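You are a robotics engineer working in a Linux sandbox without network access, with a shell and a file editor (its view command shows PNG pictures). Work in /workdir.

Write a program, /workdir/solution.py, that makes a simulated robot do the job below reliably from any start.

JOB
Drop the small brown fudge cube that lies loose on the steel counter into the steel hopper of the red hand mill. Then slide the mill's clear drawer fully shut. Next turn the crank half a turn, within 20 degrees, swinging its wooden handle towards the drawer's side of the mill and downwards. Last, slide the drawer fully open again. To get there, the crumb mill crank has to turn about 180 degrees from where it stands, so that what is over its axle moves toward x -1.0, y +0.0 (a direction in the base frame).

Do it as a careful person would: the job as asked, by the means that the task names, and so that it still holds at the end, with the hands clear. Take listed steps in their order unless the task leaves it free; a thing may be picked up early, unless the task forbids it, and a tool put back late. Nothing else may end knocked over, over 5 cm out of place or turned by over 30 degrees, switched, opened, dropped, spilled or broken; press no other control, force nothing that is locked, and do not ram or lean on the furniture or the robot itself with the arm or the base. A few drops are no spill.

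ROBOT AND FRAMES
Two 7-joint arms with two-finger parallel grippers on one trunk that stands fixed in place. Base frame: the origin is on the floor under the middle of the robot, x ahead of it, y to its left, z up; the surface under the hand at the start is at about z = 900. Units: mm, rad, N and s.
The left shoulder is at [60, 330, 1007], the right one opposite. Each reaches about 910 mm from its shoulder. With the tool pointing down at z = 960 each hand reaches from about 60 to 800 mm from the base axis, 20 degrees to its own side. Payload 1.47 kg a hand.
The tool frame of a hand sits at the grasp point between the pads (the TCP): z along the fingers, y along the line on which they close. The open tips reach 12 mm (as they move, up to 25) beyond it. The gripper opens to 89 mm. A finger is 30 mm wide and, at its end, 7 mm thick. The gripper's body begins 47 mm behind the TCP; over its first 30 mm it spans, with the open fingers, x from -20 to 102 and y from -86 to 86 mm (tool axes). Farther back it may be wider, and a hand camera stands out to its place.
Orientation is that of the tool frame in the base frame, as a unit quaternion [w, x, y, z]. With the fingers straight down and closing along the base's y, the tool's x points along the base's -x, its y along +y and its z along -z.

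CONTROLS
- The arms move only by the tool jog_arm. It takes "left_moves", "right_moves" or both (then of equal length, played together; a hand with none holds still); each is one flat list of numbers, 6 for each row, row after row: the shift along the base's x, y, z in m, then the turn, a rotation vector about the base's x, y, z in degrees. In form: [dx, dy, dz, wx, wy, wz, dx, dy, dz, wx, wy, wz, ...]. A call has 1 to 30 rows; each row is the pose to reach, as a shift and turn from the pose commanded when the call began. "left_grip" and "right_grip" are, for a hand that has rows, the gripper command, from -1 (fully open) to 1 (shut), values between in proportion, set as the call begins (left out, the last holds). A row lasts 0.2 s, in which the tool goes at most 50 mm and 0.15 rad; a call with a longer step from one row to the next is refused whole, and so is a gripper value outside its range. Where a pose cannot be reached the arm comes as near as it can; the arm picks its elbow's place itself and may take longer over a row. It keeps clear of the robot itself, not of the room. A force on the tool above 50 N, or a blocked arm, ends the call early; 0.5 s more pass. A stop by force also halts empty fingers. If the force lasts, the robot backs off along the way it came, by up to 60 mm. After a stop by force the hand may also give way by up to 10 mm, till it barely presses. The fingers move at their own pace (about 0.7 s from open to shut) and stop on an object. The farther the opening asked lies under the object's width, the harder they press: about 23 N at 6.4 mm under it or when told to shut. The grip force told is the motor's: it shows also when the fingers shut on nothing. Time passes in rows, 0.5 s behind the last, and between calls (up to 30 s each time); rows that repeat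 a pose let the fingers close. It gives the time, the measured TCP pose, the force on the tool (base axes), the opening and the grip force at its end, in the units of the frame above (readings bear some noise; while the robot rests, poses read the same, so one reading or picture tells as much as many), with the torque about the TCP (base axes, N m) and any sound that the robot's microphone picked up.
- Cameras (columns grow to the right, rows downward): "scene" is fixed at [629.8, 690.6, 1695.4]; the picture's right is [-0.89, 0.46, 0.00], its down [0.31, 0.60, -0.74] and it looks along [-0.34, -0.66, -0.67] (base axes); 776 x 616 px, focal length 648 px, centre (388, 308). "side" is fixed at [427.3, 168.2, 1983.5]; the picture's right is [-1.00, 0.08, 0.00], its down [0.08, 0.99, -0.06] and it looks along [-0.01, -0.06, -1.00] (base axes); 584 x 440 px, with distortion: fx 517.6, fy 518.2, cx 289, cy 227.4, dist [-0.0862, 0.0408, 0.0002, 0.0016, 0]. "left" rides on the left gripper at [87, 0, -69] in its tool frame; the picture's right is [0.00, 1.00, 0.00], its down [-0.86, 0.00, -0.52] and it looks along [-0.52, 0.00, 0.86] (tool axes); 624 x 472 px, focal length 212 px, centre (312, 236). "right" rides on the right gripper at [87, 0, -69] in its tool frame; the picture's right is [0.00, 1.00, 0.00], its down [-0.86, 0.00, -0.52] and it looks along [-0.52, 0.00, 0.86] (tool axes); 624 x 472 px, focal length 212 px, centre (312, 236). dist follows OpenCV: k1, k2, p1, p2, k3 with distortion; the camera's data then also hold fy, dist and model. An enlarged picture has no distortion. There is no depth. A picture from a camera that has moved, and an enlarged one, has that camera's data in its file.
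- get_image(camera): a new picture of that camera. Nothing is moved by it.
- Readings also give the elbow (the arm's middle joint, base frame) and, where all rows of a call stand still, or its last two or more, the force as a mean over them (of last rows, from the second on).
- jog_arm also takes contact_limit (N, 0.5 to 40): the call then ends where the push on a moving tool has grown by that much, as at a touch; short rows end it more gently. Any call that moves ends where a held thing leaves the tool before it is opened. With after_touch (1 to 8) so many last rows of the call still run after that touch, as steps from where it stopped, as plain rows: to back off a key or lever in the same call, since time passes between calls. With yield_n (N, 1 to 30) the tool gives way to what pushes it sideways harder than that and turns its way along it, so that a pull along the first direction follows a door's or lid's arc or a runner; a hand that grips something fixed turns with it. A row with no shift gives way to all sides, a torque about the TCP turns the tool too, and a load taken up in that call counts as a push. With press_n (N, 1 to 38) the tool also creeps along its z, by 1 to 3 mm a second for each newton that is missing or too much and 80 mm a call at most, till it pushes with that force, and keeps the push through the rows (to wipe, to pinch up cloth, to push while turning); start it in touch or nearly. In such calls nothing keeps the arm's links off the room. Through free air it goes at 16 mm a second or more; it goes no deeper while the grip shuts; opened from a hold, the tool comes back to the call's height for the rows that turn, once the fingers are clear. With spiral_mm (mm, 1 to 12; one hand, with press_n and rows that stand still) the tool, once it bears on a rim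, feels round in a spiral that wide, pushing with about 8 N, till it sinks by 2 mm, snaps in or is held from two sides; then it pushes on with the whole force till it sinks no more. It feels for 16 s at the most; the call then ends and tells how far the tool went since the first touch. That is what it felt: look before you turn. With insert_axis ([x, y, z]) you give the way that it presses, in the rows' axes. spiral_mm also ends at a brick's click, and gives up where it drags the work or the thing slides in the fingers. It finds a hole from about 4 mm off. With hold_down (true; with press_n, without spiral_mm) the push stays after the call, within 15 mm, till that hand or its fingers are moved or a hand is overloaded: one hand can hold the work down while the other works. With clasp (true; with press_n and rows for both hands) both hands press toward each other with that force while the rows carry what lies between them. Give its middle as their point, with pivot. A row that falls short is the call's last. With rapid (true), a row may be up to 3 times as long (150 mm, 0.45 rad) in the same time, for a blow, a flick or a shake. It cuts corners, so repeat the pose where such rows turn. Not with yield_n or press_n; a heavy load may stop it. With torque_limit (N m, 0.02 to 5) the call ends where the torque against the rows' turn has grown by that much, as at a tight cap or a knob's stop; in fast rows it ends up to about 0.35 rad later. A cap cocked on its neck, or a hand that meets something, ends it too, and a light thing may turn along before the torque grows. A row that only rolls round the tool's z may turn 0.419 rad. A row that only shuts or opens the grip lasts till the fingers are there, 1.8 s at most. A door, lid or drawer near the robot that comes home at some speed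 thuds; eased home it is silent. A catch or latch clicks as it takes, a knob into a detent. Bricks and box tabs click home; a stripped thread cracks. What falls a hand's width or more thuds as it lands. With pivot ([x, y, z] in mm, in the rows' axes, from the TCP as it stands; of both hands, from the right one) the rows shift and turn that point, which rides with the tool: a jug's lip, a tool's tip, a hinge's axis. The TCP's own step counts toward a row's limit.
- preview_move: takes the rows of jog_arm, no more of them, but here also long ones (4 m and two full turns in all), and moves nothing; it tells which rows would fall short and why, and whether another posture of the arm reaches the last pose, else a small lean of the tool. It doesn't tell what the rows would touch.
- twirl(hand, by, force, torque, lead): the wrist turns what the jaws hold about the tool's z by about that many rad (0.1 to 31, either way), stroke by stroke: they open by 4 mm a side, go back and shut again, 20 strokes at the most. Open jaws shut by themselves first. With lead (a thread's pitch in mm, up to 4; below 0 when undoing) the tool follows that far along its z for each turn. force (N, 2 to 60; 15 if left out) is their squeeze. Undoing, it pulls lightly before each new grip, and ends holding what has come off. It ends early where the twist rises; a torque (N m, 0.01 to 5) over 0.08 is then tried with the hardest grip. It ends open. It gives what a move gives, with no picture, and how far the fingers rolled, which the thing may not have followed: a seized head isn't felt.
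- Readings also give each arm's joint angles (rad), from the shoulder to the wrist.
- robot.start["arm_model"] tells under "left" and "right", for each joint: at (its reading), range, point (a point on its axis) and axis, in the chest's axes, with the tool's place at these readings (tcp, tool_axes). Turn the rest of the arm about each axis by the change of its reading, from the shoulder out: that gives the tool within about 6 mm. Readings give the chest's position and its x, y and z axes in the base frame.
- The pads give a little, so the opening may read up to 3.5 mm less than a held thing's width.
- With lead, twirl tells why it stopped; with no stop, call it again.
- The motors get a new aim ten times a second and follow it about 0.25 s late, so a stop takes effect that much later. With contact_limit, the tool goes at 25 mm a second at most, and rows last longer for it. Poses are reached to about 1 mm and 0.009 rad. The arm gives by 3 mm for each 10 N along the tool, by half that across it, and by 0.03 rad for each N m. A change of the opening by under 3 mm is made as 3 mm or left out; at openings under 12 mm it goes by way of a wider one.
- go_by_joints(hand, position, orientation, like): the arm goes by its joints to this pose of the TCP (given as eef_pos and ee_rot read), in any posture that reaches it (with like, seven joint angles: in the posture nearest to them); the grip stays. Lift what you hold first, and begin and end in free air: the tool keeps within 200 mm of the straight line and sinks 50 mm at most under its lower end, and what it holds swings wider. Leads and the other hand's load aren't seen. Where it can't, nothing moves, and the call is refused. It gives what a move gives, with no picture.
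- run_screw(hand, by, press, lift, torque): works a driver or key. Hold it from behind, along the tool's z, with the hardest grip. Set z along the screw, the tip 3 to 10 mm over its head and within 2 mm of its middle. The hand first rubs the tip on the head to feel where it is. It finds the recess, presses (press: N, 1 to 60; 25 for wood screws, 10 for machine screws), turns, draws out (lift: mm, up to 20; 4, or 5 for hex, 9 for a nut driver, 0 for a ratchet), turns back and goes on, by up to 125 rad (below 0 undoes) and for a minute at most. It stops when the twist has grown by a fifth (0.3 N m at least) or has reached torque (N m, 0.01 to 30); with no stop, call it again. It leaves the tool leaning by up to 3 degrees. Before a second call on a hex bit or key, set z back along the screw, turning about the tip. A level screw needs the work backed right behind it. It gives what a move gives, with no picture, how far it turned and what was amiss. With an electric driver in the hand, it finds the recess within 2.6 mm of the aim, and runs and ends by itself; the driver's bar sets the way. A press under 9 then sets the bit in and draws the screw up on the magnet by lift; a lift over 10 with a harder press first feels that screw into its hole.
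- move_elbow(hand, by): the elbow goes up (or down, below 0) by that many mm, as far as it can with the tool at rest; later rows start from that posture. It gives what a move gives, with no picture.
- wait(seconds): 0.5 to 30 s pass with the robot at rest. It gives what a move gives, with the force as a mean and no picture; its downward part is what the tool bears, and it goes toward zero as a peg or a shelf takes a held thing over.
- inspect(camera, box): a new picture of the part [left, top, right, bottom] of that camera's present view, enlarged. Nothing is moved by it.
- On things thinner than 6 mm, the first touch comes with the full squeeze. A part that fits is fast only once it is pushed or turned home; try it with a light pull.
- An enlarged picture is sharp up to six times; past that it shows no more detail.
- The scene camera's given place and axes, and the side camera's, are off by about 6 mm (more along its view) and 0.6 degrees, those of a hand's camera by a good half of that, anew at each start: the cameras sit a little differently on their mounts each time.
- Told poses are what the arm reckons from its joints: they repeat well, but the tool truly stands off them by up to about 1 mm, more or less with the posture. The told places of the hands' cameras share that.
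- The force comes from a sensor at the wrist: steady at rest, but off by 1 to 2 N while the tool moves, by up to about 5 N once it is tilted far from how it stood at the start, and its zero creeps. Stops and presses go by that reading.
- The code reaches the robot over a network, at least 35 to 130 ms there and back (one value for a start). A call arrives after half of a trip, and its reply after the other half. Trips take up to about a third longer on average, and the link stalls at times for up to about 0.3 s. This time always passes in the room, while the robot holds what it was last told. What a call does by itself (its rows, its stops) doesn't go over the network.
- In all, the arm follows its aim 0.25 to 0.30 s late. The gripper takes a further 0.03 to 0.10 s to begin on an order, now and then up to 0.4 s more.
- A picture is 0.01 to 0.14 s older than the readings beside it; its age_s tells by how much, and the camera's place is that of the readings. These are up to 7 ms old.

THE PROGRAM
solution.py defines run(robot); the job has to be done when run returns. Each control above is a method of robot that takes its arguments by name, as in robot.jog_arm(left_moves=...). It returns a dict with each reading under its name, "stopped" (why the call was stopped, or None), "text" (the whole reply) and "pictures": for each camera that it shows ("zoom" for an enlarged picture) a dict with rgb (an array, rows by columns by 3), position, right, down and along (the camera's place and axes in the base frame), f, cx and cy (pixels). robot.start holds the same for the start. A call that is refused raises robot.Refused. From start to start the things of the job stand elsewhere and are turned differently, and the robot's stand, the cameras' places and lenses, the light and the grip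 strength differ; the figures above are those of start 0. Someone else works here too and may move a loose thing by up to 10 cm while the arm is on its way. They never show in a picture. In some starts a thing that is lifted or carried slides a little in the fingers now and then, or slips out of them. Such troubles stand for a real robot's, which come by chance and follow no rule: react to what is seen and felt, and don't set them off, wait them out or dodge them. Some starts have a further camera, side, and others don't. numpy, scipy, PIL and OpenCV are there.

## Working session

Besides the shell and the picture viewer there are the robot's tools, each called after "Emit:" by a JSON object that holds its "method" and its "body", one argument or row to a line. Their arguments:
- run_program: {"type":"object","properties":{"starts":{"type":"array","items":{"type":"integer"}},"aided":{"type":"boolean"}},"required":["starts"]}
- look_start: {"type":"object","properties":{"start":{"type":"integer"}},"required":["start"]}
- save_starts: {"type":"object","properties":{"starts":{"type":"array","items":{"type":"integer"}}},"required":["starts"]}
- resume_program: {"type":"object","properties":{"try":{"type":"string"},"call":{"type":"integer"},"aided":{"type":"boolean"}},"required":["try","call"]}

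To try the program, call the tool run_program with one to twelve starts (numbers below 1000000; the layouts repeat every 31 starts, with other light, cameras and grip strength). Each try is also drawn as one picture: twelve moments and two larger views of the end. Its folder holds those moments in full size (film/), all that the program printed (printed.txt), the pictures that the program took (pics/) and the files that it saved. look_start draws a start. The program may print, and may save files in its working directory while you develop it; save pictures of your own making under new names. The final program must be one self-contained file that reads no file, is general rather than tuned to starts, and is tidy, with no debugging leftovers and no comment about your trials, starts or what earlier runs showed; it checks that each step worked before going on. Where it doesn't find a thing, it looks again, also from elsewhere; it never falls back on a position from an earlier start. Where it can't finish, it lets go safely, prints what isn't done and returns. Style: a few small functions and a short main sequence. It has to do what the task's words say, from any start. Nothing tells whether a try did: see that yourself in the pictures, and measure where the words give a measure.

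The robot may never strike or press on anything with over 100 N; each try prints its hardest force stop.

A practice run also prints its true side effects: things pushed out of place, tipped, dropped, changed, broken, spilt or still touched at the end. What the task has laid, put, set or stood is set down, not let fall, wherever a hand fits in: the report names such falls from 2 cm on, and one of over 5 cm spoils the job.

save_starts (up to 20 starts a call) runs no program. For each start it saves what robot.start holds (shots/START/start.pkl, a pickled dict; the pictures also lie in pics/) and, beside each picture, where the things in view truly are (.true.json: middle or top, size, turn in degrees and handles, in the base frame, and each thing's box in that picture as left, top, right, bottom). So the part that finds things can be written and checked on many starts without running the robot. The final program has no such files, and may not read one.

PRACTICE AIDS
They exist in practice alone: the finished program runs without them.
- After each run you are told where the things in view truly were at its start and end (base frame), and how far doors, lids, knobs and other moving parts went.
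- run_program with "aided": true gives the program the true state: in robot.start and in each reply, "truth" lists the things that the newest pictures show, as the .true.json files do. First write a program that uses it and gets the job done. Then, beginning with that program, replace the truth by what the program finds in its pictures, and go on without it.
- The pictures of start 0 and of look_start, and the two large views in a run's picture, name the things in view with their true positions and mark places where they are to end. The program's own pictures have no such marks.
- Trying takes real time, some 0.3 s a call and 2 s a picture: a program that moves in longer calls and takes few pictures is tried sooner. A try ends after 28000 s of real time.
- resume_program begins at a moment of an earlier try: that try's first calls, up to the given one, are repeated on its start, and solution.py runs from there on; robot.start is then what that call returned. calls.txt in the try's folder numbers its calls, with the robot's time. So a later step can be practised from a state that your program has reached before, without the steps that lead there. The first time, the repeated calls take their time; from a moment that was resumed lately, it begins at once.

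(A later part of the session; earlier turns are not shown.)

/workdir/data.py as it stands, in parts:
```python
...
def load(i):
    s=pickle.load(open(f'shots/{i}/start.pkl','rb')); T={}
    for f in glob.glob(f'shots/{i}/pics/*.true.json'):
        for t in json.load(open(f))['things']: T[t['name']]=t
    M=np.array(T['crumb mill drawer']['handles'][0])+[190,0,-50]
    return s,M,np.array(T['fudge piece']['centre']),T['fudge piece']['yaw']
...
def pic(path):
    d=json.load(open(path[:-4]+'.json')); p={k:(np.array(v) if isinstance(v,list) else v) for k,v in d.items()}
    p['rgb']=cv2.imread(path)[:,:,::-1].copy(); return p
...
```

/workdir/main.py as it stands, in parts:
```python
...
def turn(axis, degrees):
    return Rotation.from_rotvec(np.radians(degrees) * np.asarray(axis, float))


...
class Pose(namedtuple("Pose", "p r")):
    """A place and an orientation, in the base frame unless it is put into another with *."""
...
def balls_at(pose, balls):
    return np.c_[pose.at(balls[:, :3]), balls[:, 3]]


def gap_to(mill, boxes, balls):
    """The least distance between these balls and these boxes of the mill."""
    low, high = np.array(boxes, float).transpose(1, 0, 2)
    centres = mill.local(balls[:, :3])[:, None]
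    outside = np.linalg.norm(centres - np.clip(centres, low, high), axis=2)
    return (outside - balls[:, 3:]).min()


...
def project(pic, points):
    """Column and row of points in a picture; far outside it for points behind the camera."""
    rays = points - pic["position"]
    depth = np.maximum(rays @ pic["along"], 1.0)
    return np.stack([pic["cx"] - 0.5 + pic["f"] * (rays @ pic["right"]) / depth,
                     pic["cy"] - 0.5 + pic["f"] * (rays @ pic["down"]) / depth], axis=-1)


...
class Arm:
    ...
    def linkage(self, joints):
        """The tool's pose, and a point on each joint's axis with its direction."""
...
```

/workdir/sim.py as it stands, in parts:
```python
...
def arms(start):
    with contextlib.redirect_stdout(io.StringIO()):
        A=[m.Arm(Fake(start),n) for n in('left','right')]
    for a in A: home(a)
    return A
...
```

View /workdir/runs/021_start69/film.png

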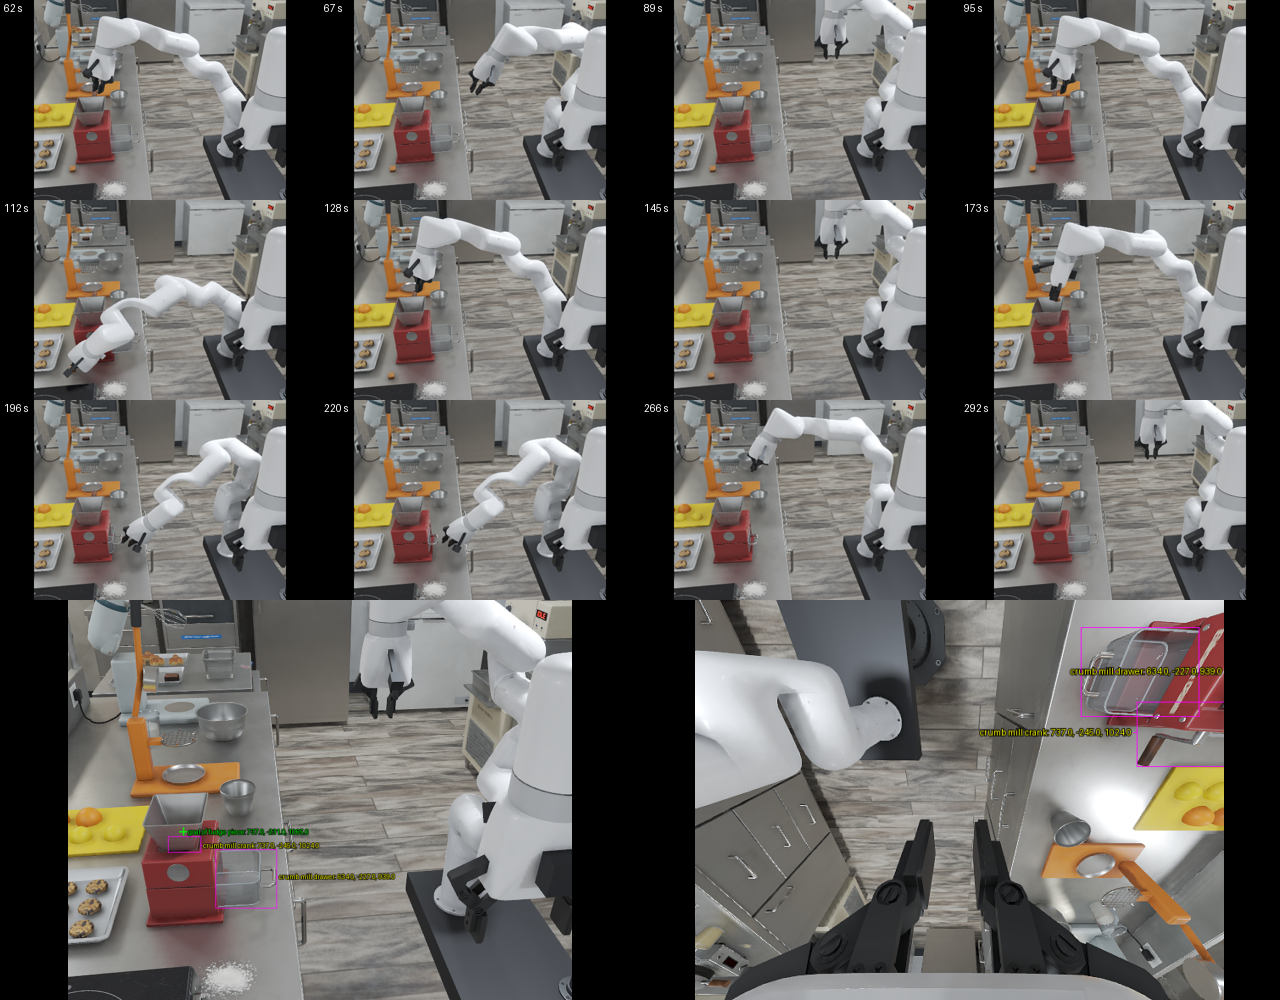

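```bash
cd /workdir; cat runs/021_start69/log.txt | cut -c1-230; ls runs/021_start69/pics | grep png
```

```text
   l 61.8 [ 299.9  330.2 1299.8] F [0.3, -0.3, 0.3] w 88.8 0.1 q [ 0.04 -0.45 -0.02  1.44 -0.01  2.15 -1.55] 
   r 61.8 [ 694.1 -276.5 1191.2] F [0.0, 0.3, -0.1] w 18.0 0.1 q [ 0.02  0.56  0.13  0.7  -0.06  1.63 -0.93] 
   r 63.8 [ 299.7 -330.3 1300.3] F [-0.2, 0.4, 0.1] w 18.0 0.1 q [ 0.04 -0.45 -0.02  1.44 -0.01  2.15 -1.55] 
   r 66.1 [ 487.  -239.5 1140.3] F [-0.2, 0.4, -0.1] w 18.0 0.1 q [ 0.04 -0.52  0.18  2.22 -0.02  0.93 -1.35] 
mill [[0.26, 723.06, -225.22, 904.22, -0.52]]
   r 67.2 [ 458.2 -238.8 1189.7] F [0.3, 0.2, -0.9] w 18.0 0.1 q [ 0.05 -0.59  0.16  2.12 -0.01  1.09 -1.36] 
   r 69.2 [ 299.6 -329.8 1300.4] F [-0.2, 0.0, -0.1] w 18.0 0.1 q [ 0.04 -0.45 -0.02  1.44 -0.01  2.15 -1.55] 
   r 71.2 [ 467.  -309.6 1209.3] F [0.5, 0.1, -0.8] w 18.0 0.0 q [ 0.03 -0.57  0.03  2.06 -0.02  1.14 -1.5 ] 
mill [[0.26, 722.68, -222.9, 905.42, -0.36]]
cubes [(0.79, [817.0, -92.0, 908.0], 16, 22), (0.51, [945.0, -135.0, 908.0], 48, 22), (0.48, [946.0, -203.0, 908.0], 36, 22)]
   r 74.9 [ 795.7 -164.8 1197.6] F [0.0, 0.2, -0.7] w 18.0 0.1 q [ 0.13  0.49  0.11  1.08  0.01  0.79 -1.67] 
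cubes [(0.94, [808.0, -102.0, 908.0], 12, 22), (0.69, [1148.0, -283.0, 908.0], 12, 22), (0.69, [1077.0, -210.0, 911.0], 156, 16)]
grasp right [ 805.  -100.2  930.5] [ 0.54 -0.35 -0.77] [ 0.64 -0.42  0.64]
   r 82.0 [760.  -70.8 996. ] F [0.5, -0.1, -0.8] w 37.9 0.0 q [ 0.64  0.77 -0.24  1.07 -0.51  1.02  1.28] 
cubes [(0.87, [822.0, -107.0, 908.0], 12, 22), (0.47, [962.0, -148.0, 911.0], 0, 16), (0.46, [1033.0, -151.0, 911.0], 148, 16)]
!! feed_hopper: the cube is no longer where it was
   r 85.0 [ 623.5   18.1 1188.4] F [0.4, 0.2, -0.5] w 37.9 0.0 q [ 0.88  0.67 -0.23  0.66 -0.52  1.6   1.22] 
   r 88.9 [ 299.6 -330.3 1299.4] F [-0.5, 0.4, -0.3] w 37.9 0.3 q [ 0.03 -0.45 -0.01  1.44 -0.01  2.15 -1.57] 
   r 91.1 [ 477.4 -278.6 1141.1] F [0.3, -0.2, -0.3] w 37.9 0.1 q [ 0.05 -0.58  0.09  2.26 -0.03  0.94 -1.42] 
mill [[0.35, 722.6, -224.37, 905.09, -0.57]]
   r 94.3 [ 693.3 -277.2 1192.3] F [0.1, 0.1, -0.4] w 37.9 0.1 q [ 0.01  0.55  0.13  0.7  -0.06  1.63 -0.92] 
hopper 0
cubes [(0.8, [817.0, -92.0, 908.0], 16, 22), (0.52, [945.0, -135.0, 908.0], 48, 22), (0.47, [946.0, -203.0, 908.0], 36, 22)]
cubes []
cubes [(0.65, [957.0, -276.0, 911.0], 12, 16), (0.64, [1165.0, -280.0, 911.0], 116, 16), (0.62, [1025.0, -276.0, 911.0], 176, 16)]
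   r 98.2 [ 796.4 -164.2 1197.9] F [0.0, 0.4, -0.2] w 37.9 0.1 q [ 0.02  0.51  0.29  1.07 -0.12  0.8  -1.6 ] 
cubes [(0.93, [808.0, -102.0, 908.0], 8, 22), (0.68, [1149.0, -283.0, 908.0], 16, 22), (0.67, [1077.0, -210.0, 911.0], 156, 16)]
drag right [799.4 -97.  946.9] [ 0.56 -0.32 -0.77] [0.5  0.87 0.  ]
   r 103.2 [ 752.4  -69.9 1014. ] F [0.6, 0.2, -0.9] w 0.0 21.3 q [ 0.46  0.7   0.08  1.12 -0.75  1.06 -0.24] 
   r 108.2 [799.7 -96.2 946.8] F [0.5, 0.0, -0.5] w 0.0 21.9 q [ 0.41  0.88  0.06  1.   -0.75  0.96 -0.26] 
   r 112.2 [799.8 -96.2 937.4] F [0.5, 0.0, 0.4] w 0.0 21.4 q [ 0.41  0.89  0.05  1.01 -0.76  0.94 -0.24] stopped in row 17 (right hand): the force on the tool changed by as much as was asked; the
   r 115.4 [799.9 -52.9 937.2] F [-0.2, -0.8, 2.6] w 0.0 21.5 q [ 0.48  1.04  0.05  0.74 -0.73  1.08 -0.28] 
   r 116.6 [799.5 -51.7 946.2] F [0.3, -0.1, -0.6] w 0.0 21.5 q [ 0.48  1.04  0.05  0.71 -0.72  1.1  -0.3 ] 
!! feed_hopper: the cube could not be taken where it lay, and was drawn aside
   r 119.1 [ 633.7   42.1 1174. ] F [0.7, 0.3, -0.8] w 0.0 21.3 q [ 0.82  0.84 -0.02  0.41 -0.66  1.66 -0.39] 
   r 122.2 [ 301.  -329.7 1300.5] F [-0.3, 0.0, 0.0] w 0.0 21.8 q [ 0.03 -0.45 -0.01  1.44 -0.01  2.15 -1.56] 
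   r 124.5 [ 476.  -279.3 1139.2] F [0.1, 0.3, -0.7] w 0.0 21.3 q [ 0.05 -0.59  0.08  2.28 -0.03  0.93 -1.42] 
mill [[0.36, 722.77, -224.45, 905.99, -0.54]]
   r 127.8 [ 691.9 -277.4 1190.9] F [-0.1, 0.5, -0.3] w 0.0 21.4 q [ 0.01  0.52  0.12  0.76 -0.05  1.6  -0.92] 
hopper 2
cubes [(0.78, [817.0, -55.0, 908.0], 12, 22), (0.5, [945.0, -135.0, 908.0], 48, 22), (0.46, [946.0, -203.0, 908.0], 36, 22)]
cubes []
cubes [(0.66, [1169.0, -281.0, 908.0], 28, 22), (0.64, [957.0, -276.0, 911.0], 12, 16), (0.63, [1025.0, -276.0, 911.0], 164, 16)]
   r 131.1 [ 797.2 -128.1 1197.4] F [0.1, 0.5, -0.6] w 0.0 21.5 q [ 0.07  0.56  0.3   0.99 -0.13  0.82 -1.61] 
cubes [(0.93, [808.0, -64.0, 908.0], 12, 22), (0.74, [1148.0, -280.0, 908.0], 16, 22), (0.68, [1077.0, -209.0, 911.0], 156, 16)]
grasp right [805.6 -64.2 930.8] [ 0.5  -0.03 -0.87] [-0.86  0.06 -0.5 ]
   r 135.8 [ 761.5  -61.9 1002.7] F [0.5, 0.6, -0.9] w 37.9 0.0 q [ 0.21  0.7   0.35  1.15 -0.6   0.93 -2.37] 
cubes [(0.77, [813.0, -73.0, 908.0], 8, 22)]
carry [ 715.7 -225.6 1118.6] [ 0.37  0.06 -0.93] [0.92 0.15 0.37]
   r 140.5 [810.6 -65.1 957.3] F [0.0, 0.2, -0.3] w 37.9 0.0 q [ 0.23  0.91  0.32  0.94 -0.62  0.87 -2.41] stopped in row 18 (right hand): the arm was blocked (forearm on something outside); the co
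!! feed_hopper: the right arm was stopped on its way
   r 142.5 [ 665.8  -59.9 1187.5] F [0.3, 0.5, -1.6] w 37.9 0.0 q [ 0.2   0.36  0.43  1.17 -0.49  1.21 -2.42] 
   r 145.1 [ 300.6 -329.6 1300. ] F [-0.1, 0.5, -0.3] w 37.9 0.1 q [ 0.02 -0.45 -0.01  1.44 -0.    2.15 -1.56] 
   r 147.3 [ 476.4 -279.  1140.6] F [0.1, 0.1, -0.4] w 37.9 0.0 q [ 0.04 -0.58  0.09  2.26 -0.03  0.95 -1.42] 
mill [[0.36, 728.98, -225.49, 905.55, -2.2]]
   r 150.8 [ 738.8 -286.8 1198.2] F [0.0, 0.2, -0.5] w 37.9 0.0 q [ 0.03  0.39  0.02  1.07  0.04  1.16 -1.68] 
hopper 0
cubes [(0.78, [817.0, -55.0, 908.0], 12, 22), (0.53, [945.0, -135.0, 908.0], 36, 22), (0.52, [945.0, -203.0, 908.0], 32, 22)]
cubes []
cubes [(0.75, [1014.0, -276.0, 911.0], 168, 16), (0.74, [1156.0, -281.0, 908.0], 36, 22), (0.73, [1156.0, -212.0, 908.0], 48, 22)]
   r 153.4 [ 798.  -128.1 1197.4] F [-0.1, 0.5, -0.4] w 37.9 0.1 q [ 0.19  0.55  0.11  0.99  0.    0.83 -1.66] 
cubes [(0.93, [808.0, -64.0, 908.0], 8, 22), (0.7, [1149.0, -284.0, 908.0], 16, 22), (0.68, [1078.0, -209.0, 911.0], 156, 16)]
grasp right [804.6 -62.4 934.9] [ 0.52  0.07 -0.85] [0.76 0.43 0.49]
   r 158.3 [ 760.1  -68.9 1007.2] F [-0.2, 0.5, -1.0] w 37.9 0.1 q [ 0.43  0.6  -0.06  1.31 -0.15  0.71  0.01] 
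cubes [(0.9, [819.0, -66.0, 908.0], 8, 22), (0.57, [1029.0, -146.0, 911.0], 156, 16), (0.4, [958.0, -142.0, 911.0], 152, 16)]
carry [ 721.9 -226.6 1118.6] [ 0.37  0.06 -0.93] [0.92 0.14 0.37]
   r 162.9 [813.8 -63.9 934. ] F [0.2, 0.4, -0.8] w 37.9 0.1 q [ 0.39  0.89 -0.05  1.03 -0.13  0.7  -0.02] 
   r 164.7 [814.1 -63.  934.9] F [0.0, 0.4, -0.4] w 30.0 0.1 q [ 0.39  0.89 -0.05  1.02 -0.13  0.7  -0.02] 
   r 165.9 [813.9 -63.9 935.3] F [0.0, 0.5, -0.4] w 26.9 0.0 q [ 0.39  0.89 -0.05  1.03 -0.13  0.7  -0.02] 
   r 167.1 [814.6 -64.6 935.4] F [1.0, 0.3, 2.5] w 22.8 2.7 q [ 0.39  0.89 -0.05  1.03 -0.13  0.7  -0.02] 
   r 172.7 [ 706.9 -228.8 1185.8] F [0.0, 0.3, -0.5] w 22.8 2.6 q [ 0.23  0.42 -0.12  0.98  0.06  1.36 -0.02] 
   r 176.1 [ 721.1 -226.4 1118.5] F [-0.2, 0.1, -0.3] w 22.8 2.8 q [ 0.24  0.4  -0.12  1.22  0.06  1.14 -0.03] 
   r 177.5 [ 721.1 -226.4 1118.4] F [-0.2, -0.1, 0.0] w 30.5 0.1 q [ 0.24  0.4  -0.12  1.22  0.06  1.14 -0.03] 
   r 178.6 [ 706.5 -229.3 1185.6] F [0.1, 0.5, -0.5] w 30.5 0.1 q [ 0.23  0.42 -0.12  0.98  0.06  1.36 -0.02] 
   r 182.1 [ 738.3 -286.5 1197. ] F [0.1, 0.2, -0.6] w 30.5 0.0 q [-0.01  0.39  0.08  1.07  0.02  1.17 -1.67] 
hopper 625
   r 184.2 [ 300.  -329.7 1300.8] F [-0.1, 0.0, 0.1] w 30.5 0.0 q [ 0.02 -0.45 -0.01  1.44 -0.    2.15 -1.56] 
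   r 186.4 [ 481.3 -272.9 1139.8] F [0.5, 0.0, -0.3] w 30.5 0.0 q [ 0.04 -0.56  0.11  2.25 -0.04  0.94 -1.38] 
mill [[0.35, 730.34, -225.21, 904.98, -2.79]]
   r 188.3 [ 464.3 -199.1  981. ] F [0.4, 0.1, -0.2] w 25.2 0.1 q [-0.28 -0.57  0.75  2.63 -0.41  0.5  -0.63] 
   r 191.0 [ 491.5 -211.6  948.3] F [0.1, 0.1, -0.4] w 25.2 0.1 q [-0.51 -0.47  0.9   2.62 -0.53  0.36 -0.54] 
   r 195.5 [ 583.5 -215.8  948.4] F [0.2, 0.1, -0.6] w 25.2 0.1 q [-1.25 -0.15  1.53  2.31 -0.9   0.44 -0.35] 
   r 202.1 [ 606.3 -217.5  947.7] F [-2.8, 0.2, -0.5] w 25.7 0.1 q [-1.55 -0.24  1.8   2.25 -0.76  0.37 -0.46] 
drawer miss 11.0 False
   r 203.3 [ 601.4 -217.6  948.3] F [0.5, 0.0, -0.5] w 25.2 0.1 q [-1.5  -0.22  1.75  2.26 -0.79  0.38 -0.44] 
   r 205.0 [ 559.1 -197.5 1000.1] F [0.7, -0.3, -0.8] w 25.2 0.0 q [-0.72 -0.3   1.05  2.33 -0.56  0.5  -0.6 ] 
!! shut_drawer: the drawer did not meet its stop
   r 207.0 [ 402.6 -123.4 1189.3] F [0.5, -0.3, -0.8] w 25.2 0.0 q [-0.18 -0.72  0.71  2.09 -0.14  1.17 -0.9 ] 
   r 208.9 [ 300.5 -330.2 1299.9] F [0.2, -0.2, 0.1] w 25.2 0.1 q [ 0.02 -0.45 -0.01  1.44 -0.    2.15 -1.56] 
   r 211.2 [ 481.8 -269.1 1140.1] F [0.0, 0.0, -0.1] w 25.2 0.1 q [ 0.03 -0.56  0.13  2.25 -0.04  0.94 -1.35] 
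mill [[0.35, 730.9, -224.81, 905.43, -2.81]]
   r 213.2 [ 464.2 -197.8  982.2] F [0.5, 0.0, -0.5] w 25.2 0.1 q [-0.28 -0.57  0.76  2.62 -0.4   0.51 -0.62] 
   r 216.1 [ 491.7 -211.2  949. ] F [0.5, 0.0, -0.4] w 25.2 0.2 q [-0.51 -0.46  0.9   2.62 -0.54  0.37 -0.53] 
   r 220.5 [ 583.4 -216.   949. ] F [0.5, -0.3, -0.4] w 25.2 0.1 q [-1.25 -0.13  1.54  2.3  -0.93  0.46 -0.32] 
   r 227.2 [ 604.3 -216.8  948. ] F [-1.1, -0.2, -2.4] w 25.2 0.0 q [-1.54 -0.22  1.79  2.25 -0.78  0.39 -0.44] stopped in row 30 (right hand): the force on the tool changed by as much as was asked; the
drawer miss 8.5 True
   r 228.4 [ 599.5 -217.2  949.9] F [0.5, 0.2, -0.4] w 25.2 0.1 q [-1.48 -0.2   1.74  2.26 -0.81  0.4  -0.41] 
   r 230.0 [ 557.2 -196.7 1001.2] F [0.3, -0.2, -0.8] w 25.2 0.1 q [-0.71 -0.31  1.05  2.33 -0.56  0.52 -0.6 ] 
   r 232.0 [ 401.3 -122.4 1190.3] F [0.7, -0.1, -0.5] w 25.2 0.2 q [-0.18 -0.72  0.72  2.09 -0.14  1.18 -0.89] 
   r 233.9 [ 300.2 -329.9 1299.6] F [0.0, 0.1, 0.0] w 25.2 0.0 q [ 0.02 -0.45 -0.01  1.44 -0.    2.15 -1.56] 
   r 236.2 [ 482.7 -269.1 1140.8] F [0.0, -0.2, -0.1] w 25.2 0.1 q [ 0.03 -0.56  0.13  2.25 -0.04  0.94 -1.36] 
mill [[0.35, 730.63, -224.88, 905.88, -2.8]]
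   r 238.8 [ 633.5 -427.3 1210.2] F [0.0, 0.0, -0.8] w 25.2 0.1 q [-0.05  0.01 -0.15  1.53  0.09  1.1  -1.74] 
crank 0.74 2
   r 240.7 [ 718.3 -405.4 1173.6] F [-0.1, 0.7, 0.1] w 0.0 20.3 q [-0.25  0.42 -0.11  1.12  0.72  1.33 -2.09] 
   r 244.8 [ 755.5 -366.3 1114.6] F [-0.6, 0.5, 0.1] w 0.0 20.2 q [-0.18  0.49 -0.08  1.19  0.72  1.16 -2.1 ] 
   r 251.4 [ 656.5 -361.5 1084.8] F [0.7, 0.0, 2.7] w 0.0 20.6 q [-0.17  0.12 -0.08  1.77  0.76  1.   -2.26] 
   r 258.1 [ 686.4 -363.3  987. ] F [-1.9, 0.3, 3.5] w 0.0 20.4 q [-0.17  0.29 -0.05  1.8   0.88  0.84 -2.42] 
   r 260.7 [ 693.6 -363.1  981.9] F [-0.3, 0.4, 0.0] w 0.0 20.5 q [-0.18  0.31 -0.04  1.78  0.88  0.84 -2.42] 
   r 262.7 [ 643.3 -417.  1063. ] F [-0.2, 0.2, 0.3] w 0.0 20.4 q [-0.26  0.14 -0.11  1.78  0.79  1.06 -2.38] 
   r 265.9 [ 633.5 -428.2 1210.9] F [0.1, 0.0, -0.1] w 0.0 20.7 q [-0.13  0.01 -0.07  1.53  0.08  1.09 -1.74] 
crank 0.72 180
   r 268.0 [ 299.6 -329.8 1300.6] F [-0.4, 0.6, 0.2] w 0.0 20.9 q [ 0.01 -0.45 -0.    1.44 -0.01  2.15 -1.57] 
   r 270.4 [ 491.1 -270.7 1139.8] F [-0.3, 0.0, 0.0] w 0.0 20.2 q [ 0.02 -0.53  0.13  2.23 -0.04  0.92 -1.36] 
mill [[0.36, 730.75, -224.79, 905.43, -2.81]]
   r 272.4 [ 604.5 -206.   988.7] F [0.5, -0.4, 0.6] w 24.7 0.0 q [-0.25  0.01  0.6   2.17 -0.97  0.62 -0.37] 
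   r 275.0 [ 631.9 -219.1  954.3] F [0.1, -0.4, -0.4] w 24.7 0.0 q [-0.25  0.15  0.56  2.11 -1.13  0.6  -0.27] 
   r 279.1 [ 548.7 -215.5  954.5] F [0.2, -0.4, -0.3] w 24.7 0.2 q [-0.23 -0.14  0.56  2.4  -1.    0.51 -0.27] 
   r 283.9 [ 534.8 -214.5  955. ] F [1.2, -0.3, 0.5] w 25.2 1.0 q [-0.21 -0.19  0.56  2.44 -0.96  0.5  -0.28] stopped in row 21 (right hand): the force on the tool changed by as much as was asked; the
drawer miss 1.4 True
   r 285.1 [ 540.  -213.7  953.8] F [0.2, 0.1, -0.3] w 24.7 0.0 q [-0.22 -0.16  0.56  2.42 -0.97  0.52 -0.28] 
   r 286.7 [ 496.9 -193.4 1005.2] F [0.2, -0.3, -0.5] w 24.7 0.0 q [-0.06 -0.38  0.51  2.48 -0.67  0.63 -0.48] 
   r 289.5 [ 346.7 -121.4 1189.5] F [0.1, -0.2, -0.5] w 24.7 0.0 q [ 0.22 -0.7   0.55  2.13 -0.33  1.33 -0.68] 
   r 291.5 [ 300.5 -329.9 1299.9] F [-0.3, -0.1, 0.4] w 24.7 0.1 q [ 0.03 -0.45 -0.02  1.44 -0.01  2.15 -1.56] 
047_scene.png
050_zoom.png
055_zoom.png
058_zoom.png
061_zoom.png
066_zoom.png
069_zoom.png
070_scene.png
071_left.png
072_right.png
074_zoom.png
086_zoom.png
089_zoom.png
090_scene.png
091_left.png
092_right.png
094_zoom.png
097_zoom.png
103_zoom.png
105_zoom.png
106_scene.png
107_left.png
108_right.png
110_zoom.png
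112_zoom.png
125_zoom.png
128_zoom.png
140_zoom.png
152_zoom.png
154_zoom.png
164_zoom.png
167_zoom.png
```

```bash
cd /workdir; cat sim.py | head -60; cat data.py; grep -n "blocked" runs/021_start69/calls.txt | cut -c1-600; tail -5 runs/021_start69/calls.txt | cut -c1-300; ls runs/021_start69 runs/021_start69/film; ls shots
```

```text
from data import *; import main as m, io, contextlib
np.set_printoptions(precision=2,suppress=True,linewidth=160)
class Fake:
    def __init__(s,start): s.start=start
def arms(start):
    with contextlib.redirect_stdout(io.StringIO()):
        A=[m.Arm(Fake(start),n) for n in('left','right')]
    for a in A: home(a)
    return A
def home(a):
    a.joints=a.solve(a.home,np.array([0.02,-.45,0,1.44,0,2.15,-1.56])); a.pose=a.aim=a.home
def follow(a,route):
    for p in m.steps_along([a.pose,*route],30): a.joints=a.solve(p,a.joints)
    a.pose=a.aim=route[-1]
def why(a,route,mill,boxes=m.WHOLE_MILL):
    j=a.joints
    for p in m.steps_along([a.pose,*route],30):
        j0=j; j=a.solve(p,j)
        if j is None: return ('ik',p.p.round(),j0)
        pts=a.linkage(j)[1]
        g1=m.gap_to(mill,boxes,m.balls_at(p,m.HAND)); g2=m.gap_to(mill,boxes,np.c_[np.linspace(pts[3],pts[5],6),np.full(6,55)])
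        if min(g1,g2)<4: return ('gap',p.p.round(),round(g1),round(g2))
import pickle, json, glob, numpy as np
def load(i):
    s=pickle.load(open(f'shots/{i}/start.pkl','rb')); T={}
    for f in glob.glob(f'shots/{i}/pics/*.true.json'):
        for t in json.load(open(f))['things']: T[t['name']]=t
    M=np.array(T['crumb mill drawer']['handles'][0])+[190,0,-50]
    return s,M,np.array(T['fudge piece']['centre']),T['fudge piece']['yaw']
import cv2, os
def pic(path):
    d=json.load(open(path[:-4]+'.json')); p={k:(np.array(v) if isinstance(v,list) else v) for k,v in d.items()}
    p['rgb']=cv2.imread(path)[:,:,::-1].copy(); return p
def zooms(run): return [(f[-12:-9],pic(f)) for f in sorted(glob.glob(f'{run}/pics/*_zoom.png'))]
139 283.9 s jog_arm
140 285.1 s jog_arm
141 286.7 s jog_arm
142 289.5 s jog_arm
143 291.5 s go_by_joints
runs/021_start69:
calls.txt
film
film.png
log.txt
pics
printed.txt
solution.py

runs/021_start69/film:
00_62s.png
01_67s.png
02_89s.png
03_95s.png
04_112s.png
05_128s.png
06_145s.png
07_173s.png
08_196s.png
09_220s.png
10_266s.png
11_292s.png
0
1
10
11
12
13
14
15
16
17
18
19
2
20
3
4
5
6
7
8
9
```

```bash
cd /workdir; cat > t20.py <<'E'
from sim import *
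s,M,C,yaw=load(7)
L,R=arms(s)
print(s['arm_model']['right'])
q=np.array([0.23,0.91,0.32,0.94,-0.62,0.87,-2.41])
tool,pts,ax=R.linkage(q)
print(tool.p); print(pts); print(ax)
for name,mill in (('true',m.Pose(np.array([730,-230,900.]),m.turn(m.Z,0))),('seen',m.Pose(np.array([722.8,-224.5,900.]),m.turn(m.Z,-.5)))):
    print(name)
    for k in np.linspace(0,1,11):
        p=pts[3]*(1-k)+pts[5]*k
        print(round(k,1),p.round(),round(m.gap_to(mill,m.WHOLE_MILL,np.r_[p,0][None])))
    for k in np.linspace(0,1,6):
        p=pts[5]*(1-k)+tool.p*k
        print('w',round(k,1),p.round(),round(m.gap_to(mill,m.WHOLE_MILL,np.r_[p,0][None])))
E
python t20.py; cat runs/021_start69/calls.txt | sed -n 60,75p
```

```text
{'at': [0.95871, -0.46688, -0.17052, 1.30446, -0.10175, 2.29598, -2.40245], 'range': [[-3.05433, 3.05433], [-2.02458, 2.05949], [-3.05433, 3.05433], [-0.05236, 3.15905], [-3.05433, 3.05433], [-1.65806, 3.10669], [-3.05433, 3.05433]], 'point': [[60.0, -330.0, 0.0], [60.0, -330.0, 0.0], [-15.8, -437.9, 261.6], [18.1, -405.2, 284.9], [175.2, -272.9, 569.7], [175.2, -272.9, 569.7], [231.4, -221.7, 472.7]], 'axis': [[0.0, 0.0, 1.0], [-0.8185, 0.5745, 0.0], [-0.2586, -0.3684, 0.893], [-0.7196, 0.6902, 0.0764], [0.5537, 0.5039, 0.6629], [-0.6733, 0.7394, 0.0003], [-0.0005, -0.0001, -1.0]], 'slides': [False, False, False, False, False, False, False], 'tcp': [231.3, -221.8, 322.9], 'tool_axes': [[-1.0, 0.0005, 0.0005], [0.0005, 1.0, -0.0001], [-0.0005, -0.0001, -1.0]]}
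[810.09 -63.57 957.44]
[[  60.2  -330.   1007.1 ]
 [  60.2  -330.   1007.1 ]
 [ 285.38 -277.2  1186.9 ]
 [ 311.43 -254.16 1147.51]
 [ 629.19 -105.14 1136.94]
 [ 629.19 -105.14 1136.94]
 [ 731.38  -60.04 1084.85]]
[[ 0.    0.    1.  ]
 [-0.23  0.97  0.  ]
 [ 0.77  0.18  0.61]
 [-0.4   0.88  0.25]
 [ 0.85  0.46 -0.24]
 [-0.52  0.78 -0.34]
 [ 0.53 -0.02 -0.85]]
true
0.0 [ 311. -254. 1148.] 279
0.1 [ 343. -239. 1146.] 254
0.2 [ 375. -224. 1145.] 230
0.3 [ 407. -209. 1144.] 209
0.4 [ 439. -195. 1143.] 190
0.5 [ 470. -180. 1142.] 176
0.6 [ 502. -165. 1141.] 166
0.7 [ 534. -150. 1140.] 139
0.8 [ 566. -135. 1139.] 111
0.9 [ 597. -120. 1138.] 89
1.0 [ 629. -105. 1137.] 76
w 0.0 [ 629. -105. 1137.] 76
w 0.2 [ 665.  -97. 1101.] 71
w 0.4 [ 702.  -89. 1065.] 69
w 0.6 [ 738.  -80. 1029.] 77
w 0.8 [774. -72. 993.] 85
w 1.0 [810. -64. 957.] 94
seen
0.0 [ 311. -254. 1148.] 273
0.1 [ 343. -239. 1146.] 248
0.2 [ 375. -224. 1145.] 225
0.3 [ 407. -209. 1144.] 205
0.4 [ 439. -195. 1143.] 187
0.5 [ 470. -180. 1142.] 173
0.6 [ 502. -165. 1141.] 163
0.7 [ 534. -150. 1140.] 132
0.8 [ 566. -135. 1139.] 103
0.9 [ 597. -120. 1138.] 80
1.0 [ 629. -105. 1137.] 67
w 0.0 [ 629. -105. 1137.] 67
w 0.2 [ 665.  -97. 1101.] 65
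w 0.4 [ 702.  -89. 1065.] 63
w 0.6 [ 738.  -80. 1029.] 71
w 0.8 [774. -72. 993.] 80
w 1.0 [810. -64. 957.] 90
60 112.2 s jog_arm
61 115.4 s jog_arm
62 116.6 s jog_arm
63 119.1 s jog_arm
64 122.2 s go_by_joints
65 124.5 s jog_arm
66 124.6 s inspect
67 127.8 s jog_arm
68 127.8 s inspect
69 128.1 s get_image
70 128.2 s get_image
71 128.2 s get_image
72 131.1 s jog_arm
73 131.1 s inspect
74 135.8 s jog_arm
75 135.9 s inspect
```

View /workdir/runs/021_start69/film/04_112s.png

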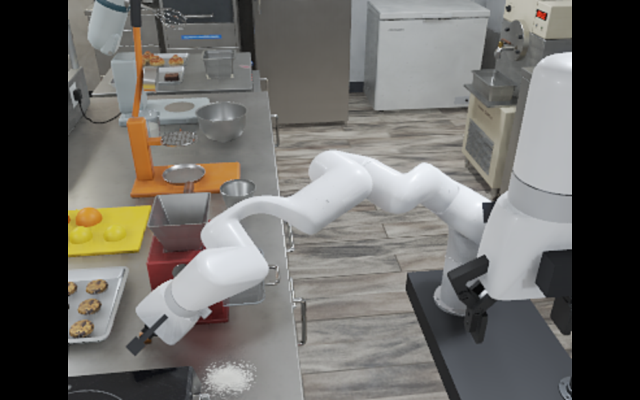

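```bash
cd /workdir; cat > t21.py <<'E'
from sim import *
import sys
s,M,C,yaw=load(7)
L,R=arms(s)
def over(path,q,a):
    p=pic(path); K=3
    im=cv2.resize(p['rgb'][:,:,::-1].copy(),None,fx=K,fy=K,interpolation=cv2.INTER_CUBIC)
    tool,pts,ax=a.linkage(np.array(q))
    def ball(c,r,col):
        uv=(m.project(p,c)+.5)*K; d=(c-p['position'])@p['along']
        cv2.circle(im,tuple(int(v) for v in uv),int(r*p['f']/d*K),col,1)
    for c in np.linspace(pts[3],pts[5],6): ball(c,55,(0,0,255))
    for k in range(-120,121,20):
        ball(pts[5]+k*ax[5],2,(0,255,0) if k>0 else (255,0,0))
    uv=(m.project(p,(pts[5]*2+pts[3])/3))*K
    x,y=int(uv[0]),int(uv[1])
    im=cv2.copyMakeBorder(im,500,500,500,500,0)
    return im[y+500-400:y+500+400,x+500-500:x+500+500]
ims=[over('runs/021_start69/pics/090_scene.png',[0.01,0.52,0.12,0.76,-0.05,1.6,-0.92],R),
     over('runs/021_start69/pics/106_scene.png',[0.03,0.39,0.02,1.07,0.04,1.16,-1.68],R)]
cv2.imwrite('v/a.png',np.hstack(ims))
E
python t21.py
```

```text
(no output)
```

View /workdir/v/a.png

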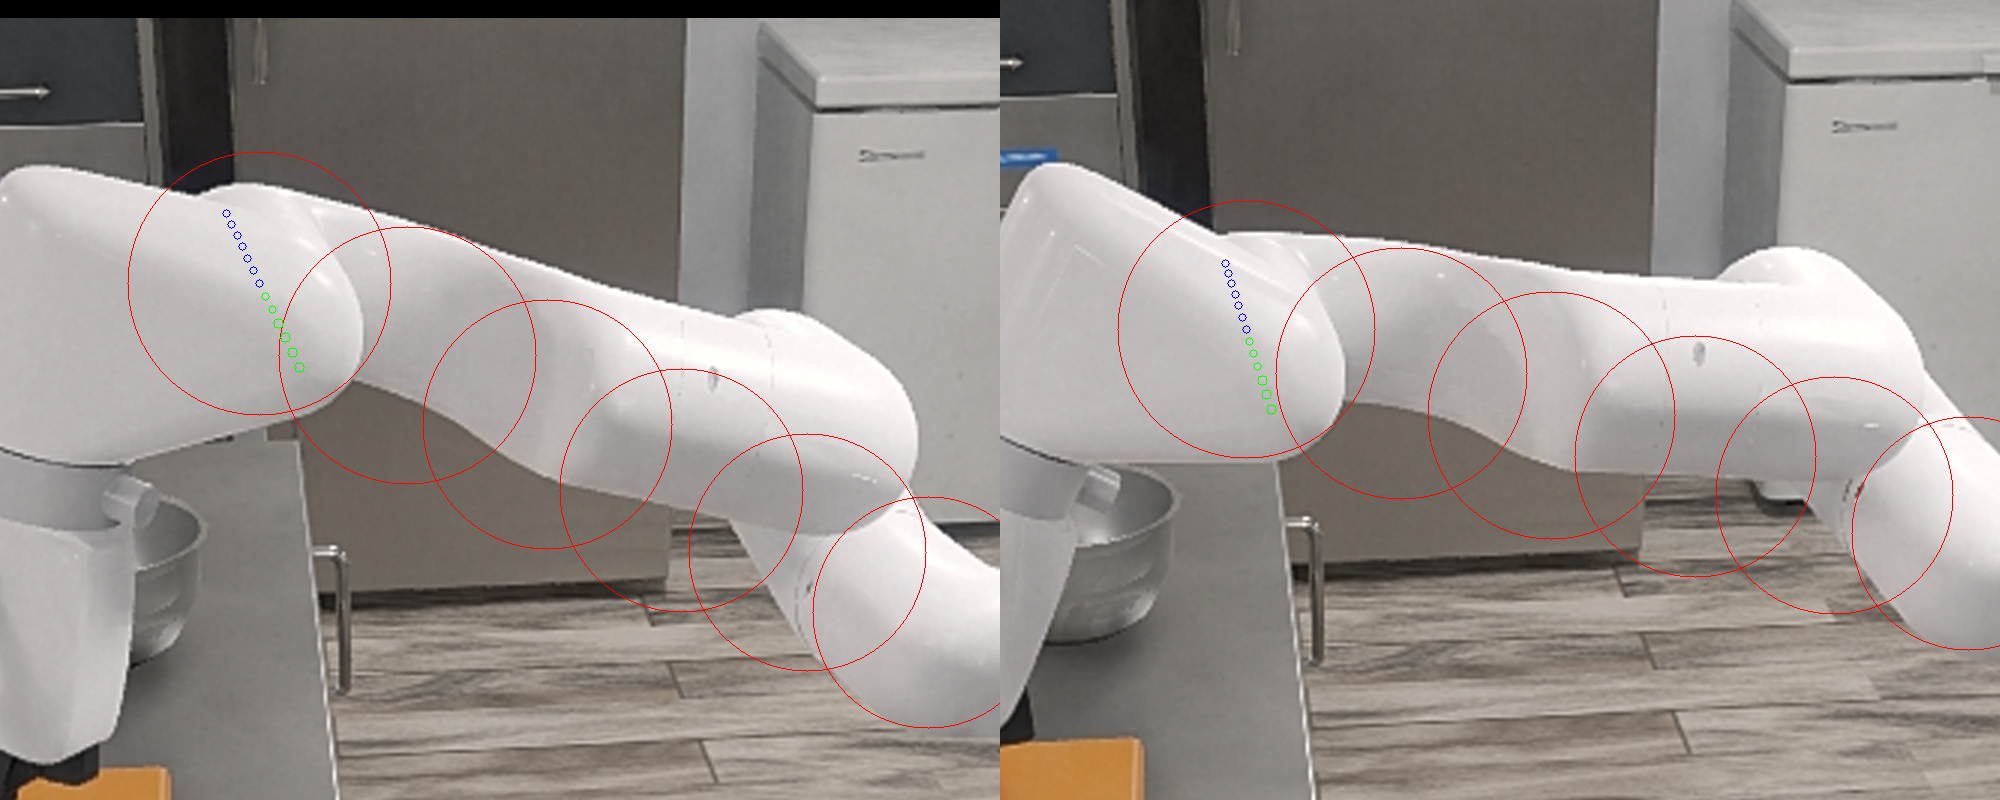

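```bash
cd /workdir; cat > t21.py <<'E'
from sim import *
import sys
s,M,C,yaw=load(7)
L,R=arms(s)
FORE=[(0,0,52),(0,-55,46),(-60,-55,46),(-120,-30,48),(-190,0,50),(-260,0,50)]
def over(path,q,a,ref='runs/021_start69/pics/090_scene.png'):
    p=pic(ref); K=3
    im=cv2.imread(path)
    if im.shape[0]==400: im=cv2.resize(im[:,68:572],(776,616),interpolation=cv2.INTER_CUBIC)
    im=cv2.resize(im,None,fx=K,fy=K,interpolation=cv2.INTER_CUBIC)
    tool,pts,ax=a.linkage(np.array(q))
    def ball(c,r,col):
        uv=(m.project(p,c)+.5)*K; d=(c-p['position'])@p['along']
        cv2.circle(im,tuple(int(v) for v in uv),int(r*p['f']/d*K),col,1)
    for u,v,r in FORE: ball(pts[5]+u*ax[4]+v*ax[5],r,(0,0,255))
    for b in m.balls_at(tool,m.HAND): ball(b[:3],b[3],(0,160,0))
    for k in range(-120,121,20):
        ball(pts[5]+k*ax[5],2,(0,255,0) if k>0 else (255,0,0))
    uv=(m.project(p,(pts[5]*9+pts[3])/10))*K
    x,y=int(uv[0]),int(uv[1])
    im=cv2.copyMakeBorder(im,500,500,500,500,0)
    return im[y+500-350:y+500+450,x+500-450:x+500+500]
ims=[over('runs/021_start69/film/04_112s.png',[0.41,0.89,0.05,1.01,-0.76,0.94,-0.24],R),
     over('runs/021_start69/film/08_196s.png',[-1.25,-0.15,1.53,2.31,-0.9,0.44,-0.35],R)]
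cv2.imwrite('v/a.png',np.hstack(ims))
q=np.array([0.23,0.91,0.32,0.94,-0.62,0.87,-2.41])
tool,pts,ax=R.linkage(q)
for mill in (m.Pose(np.array([730,-230,900.]),m.turn(m.Z,0)),m.Pose(np.array([737,-231,900.]),m.turn(m.Z,-2))):
  print([round(m.gap_to(mill,m.WHOLE_MILL,np.r_[pts[5]+u*ax[4]+v*ax[5],r][None])) for u,v,r in FORE])
E
python t21.py
```

```text
[24, -14, 28, 88, 161, 205]
[29, -9, 36, 96, 168, 209]
```

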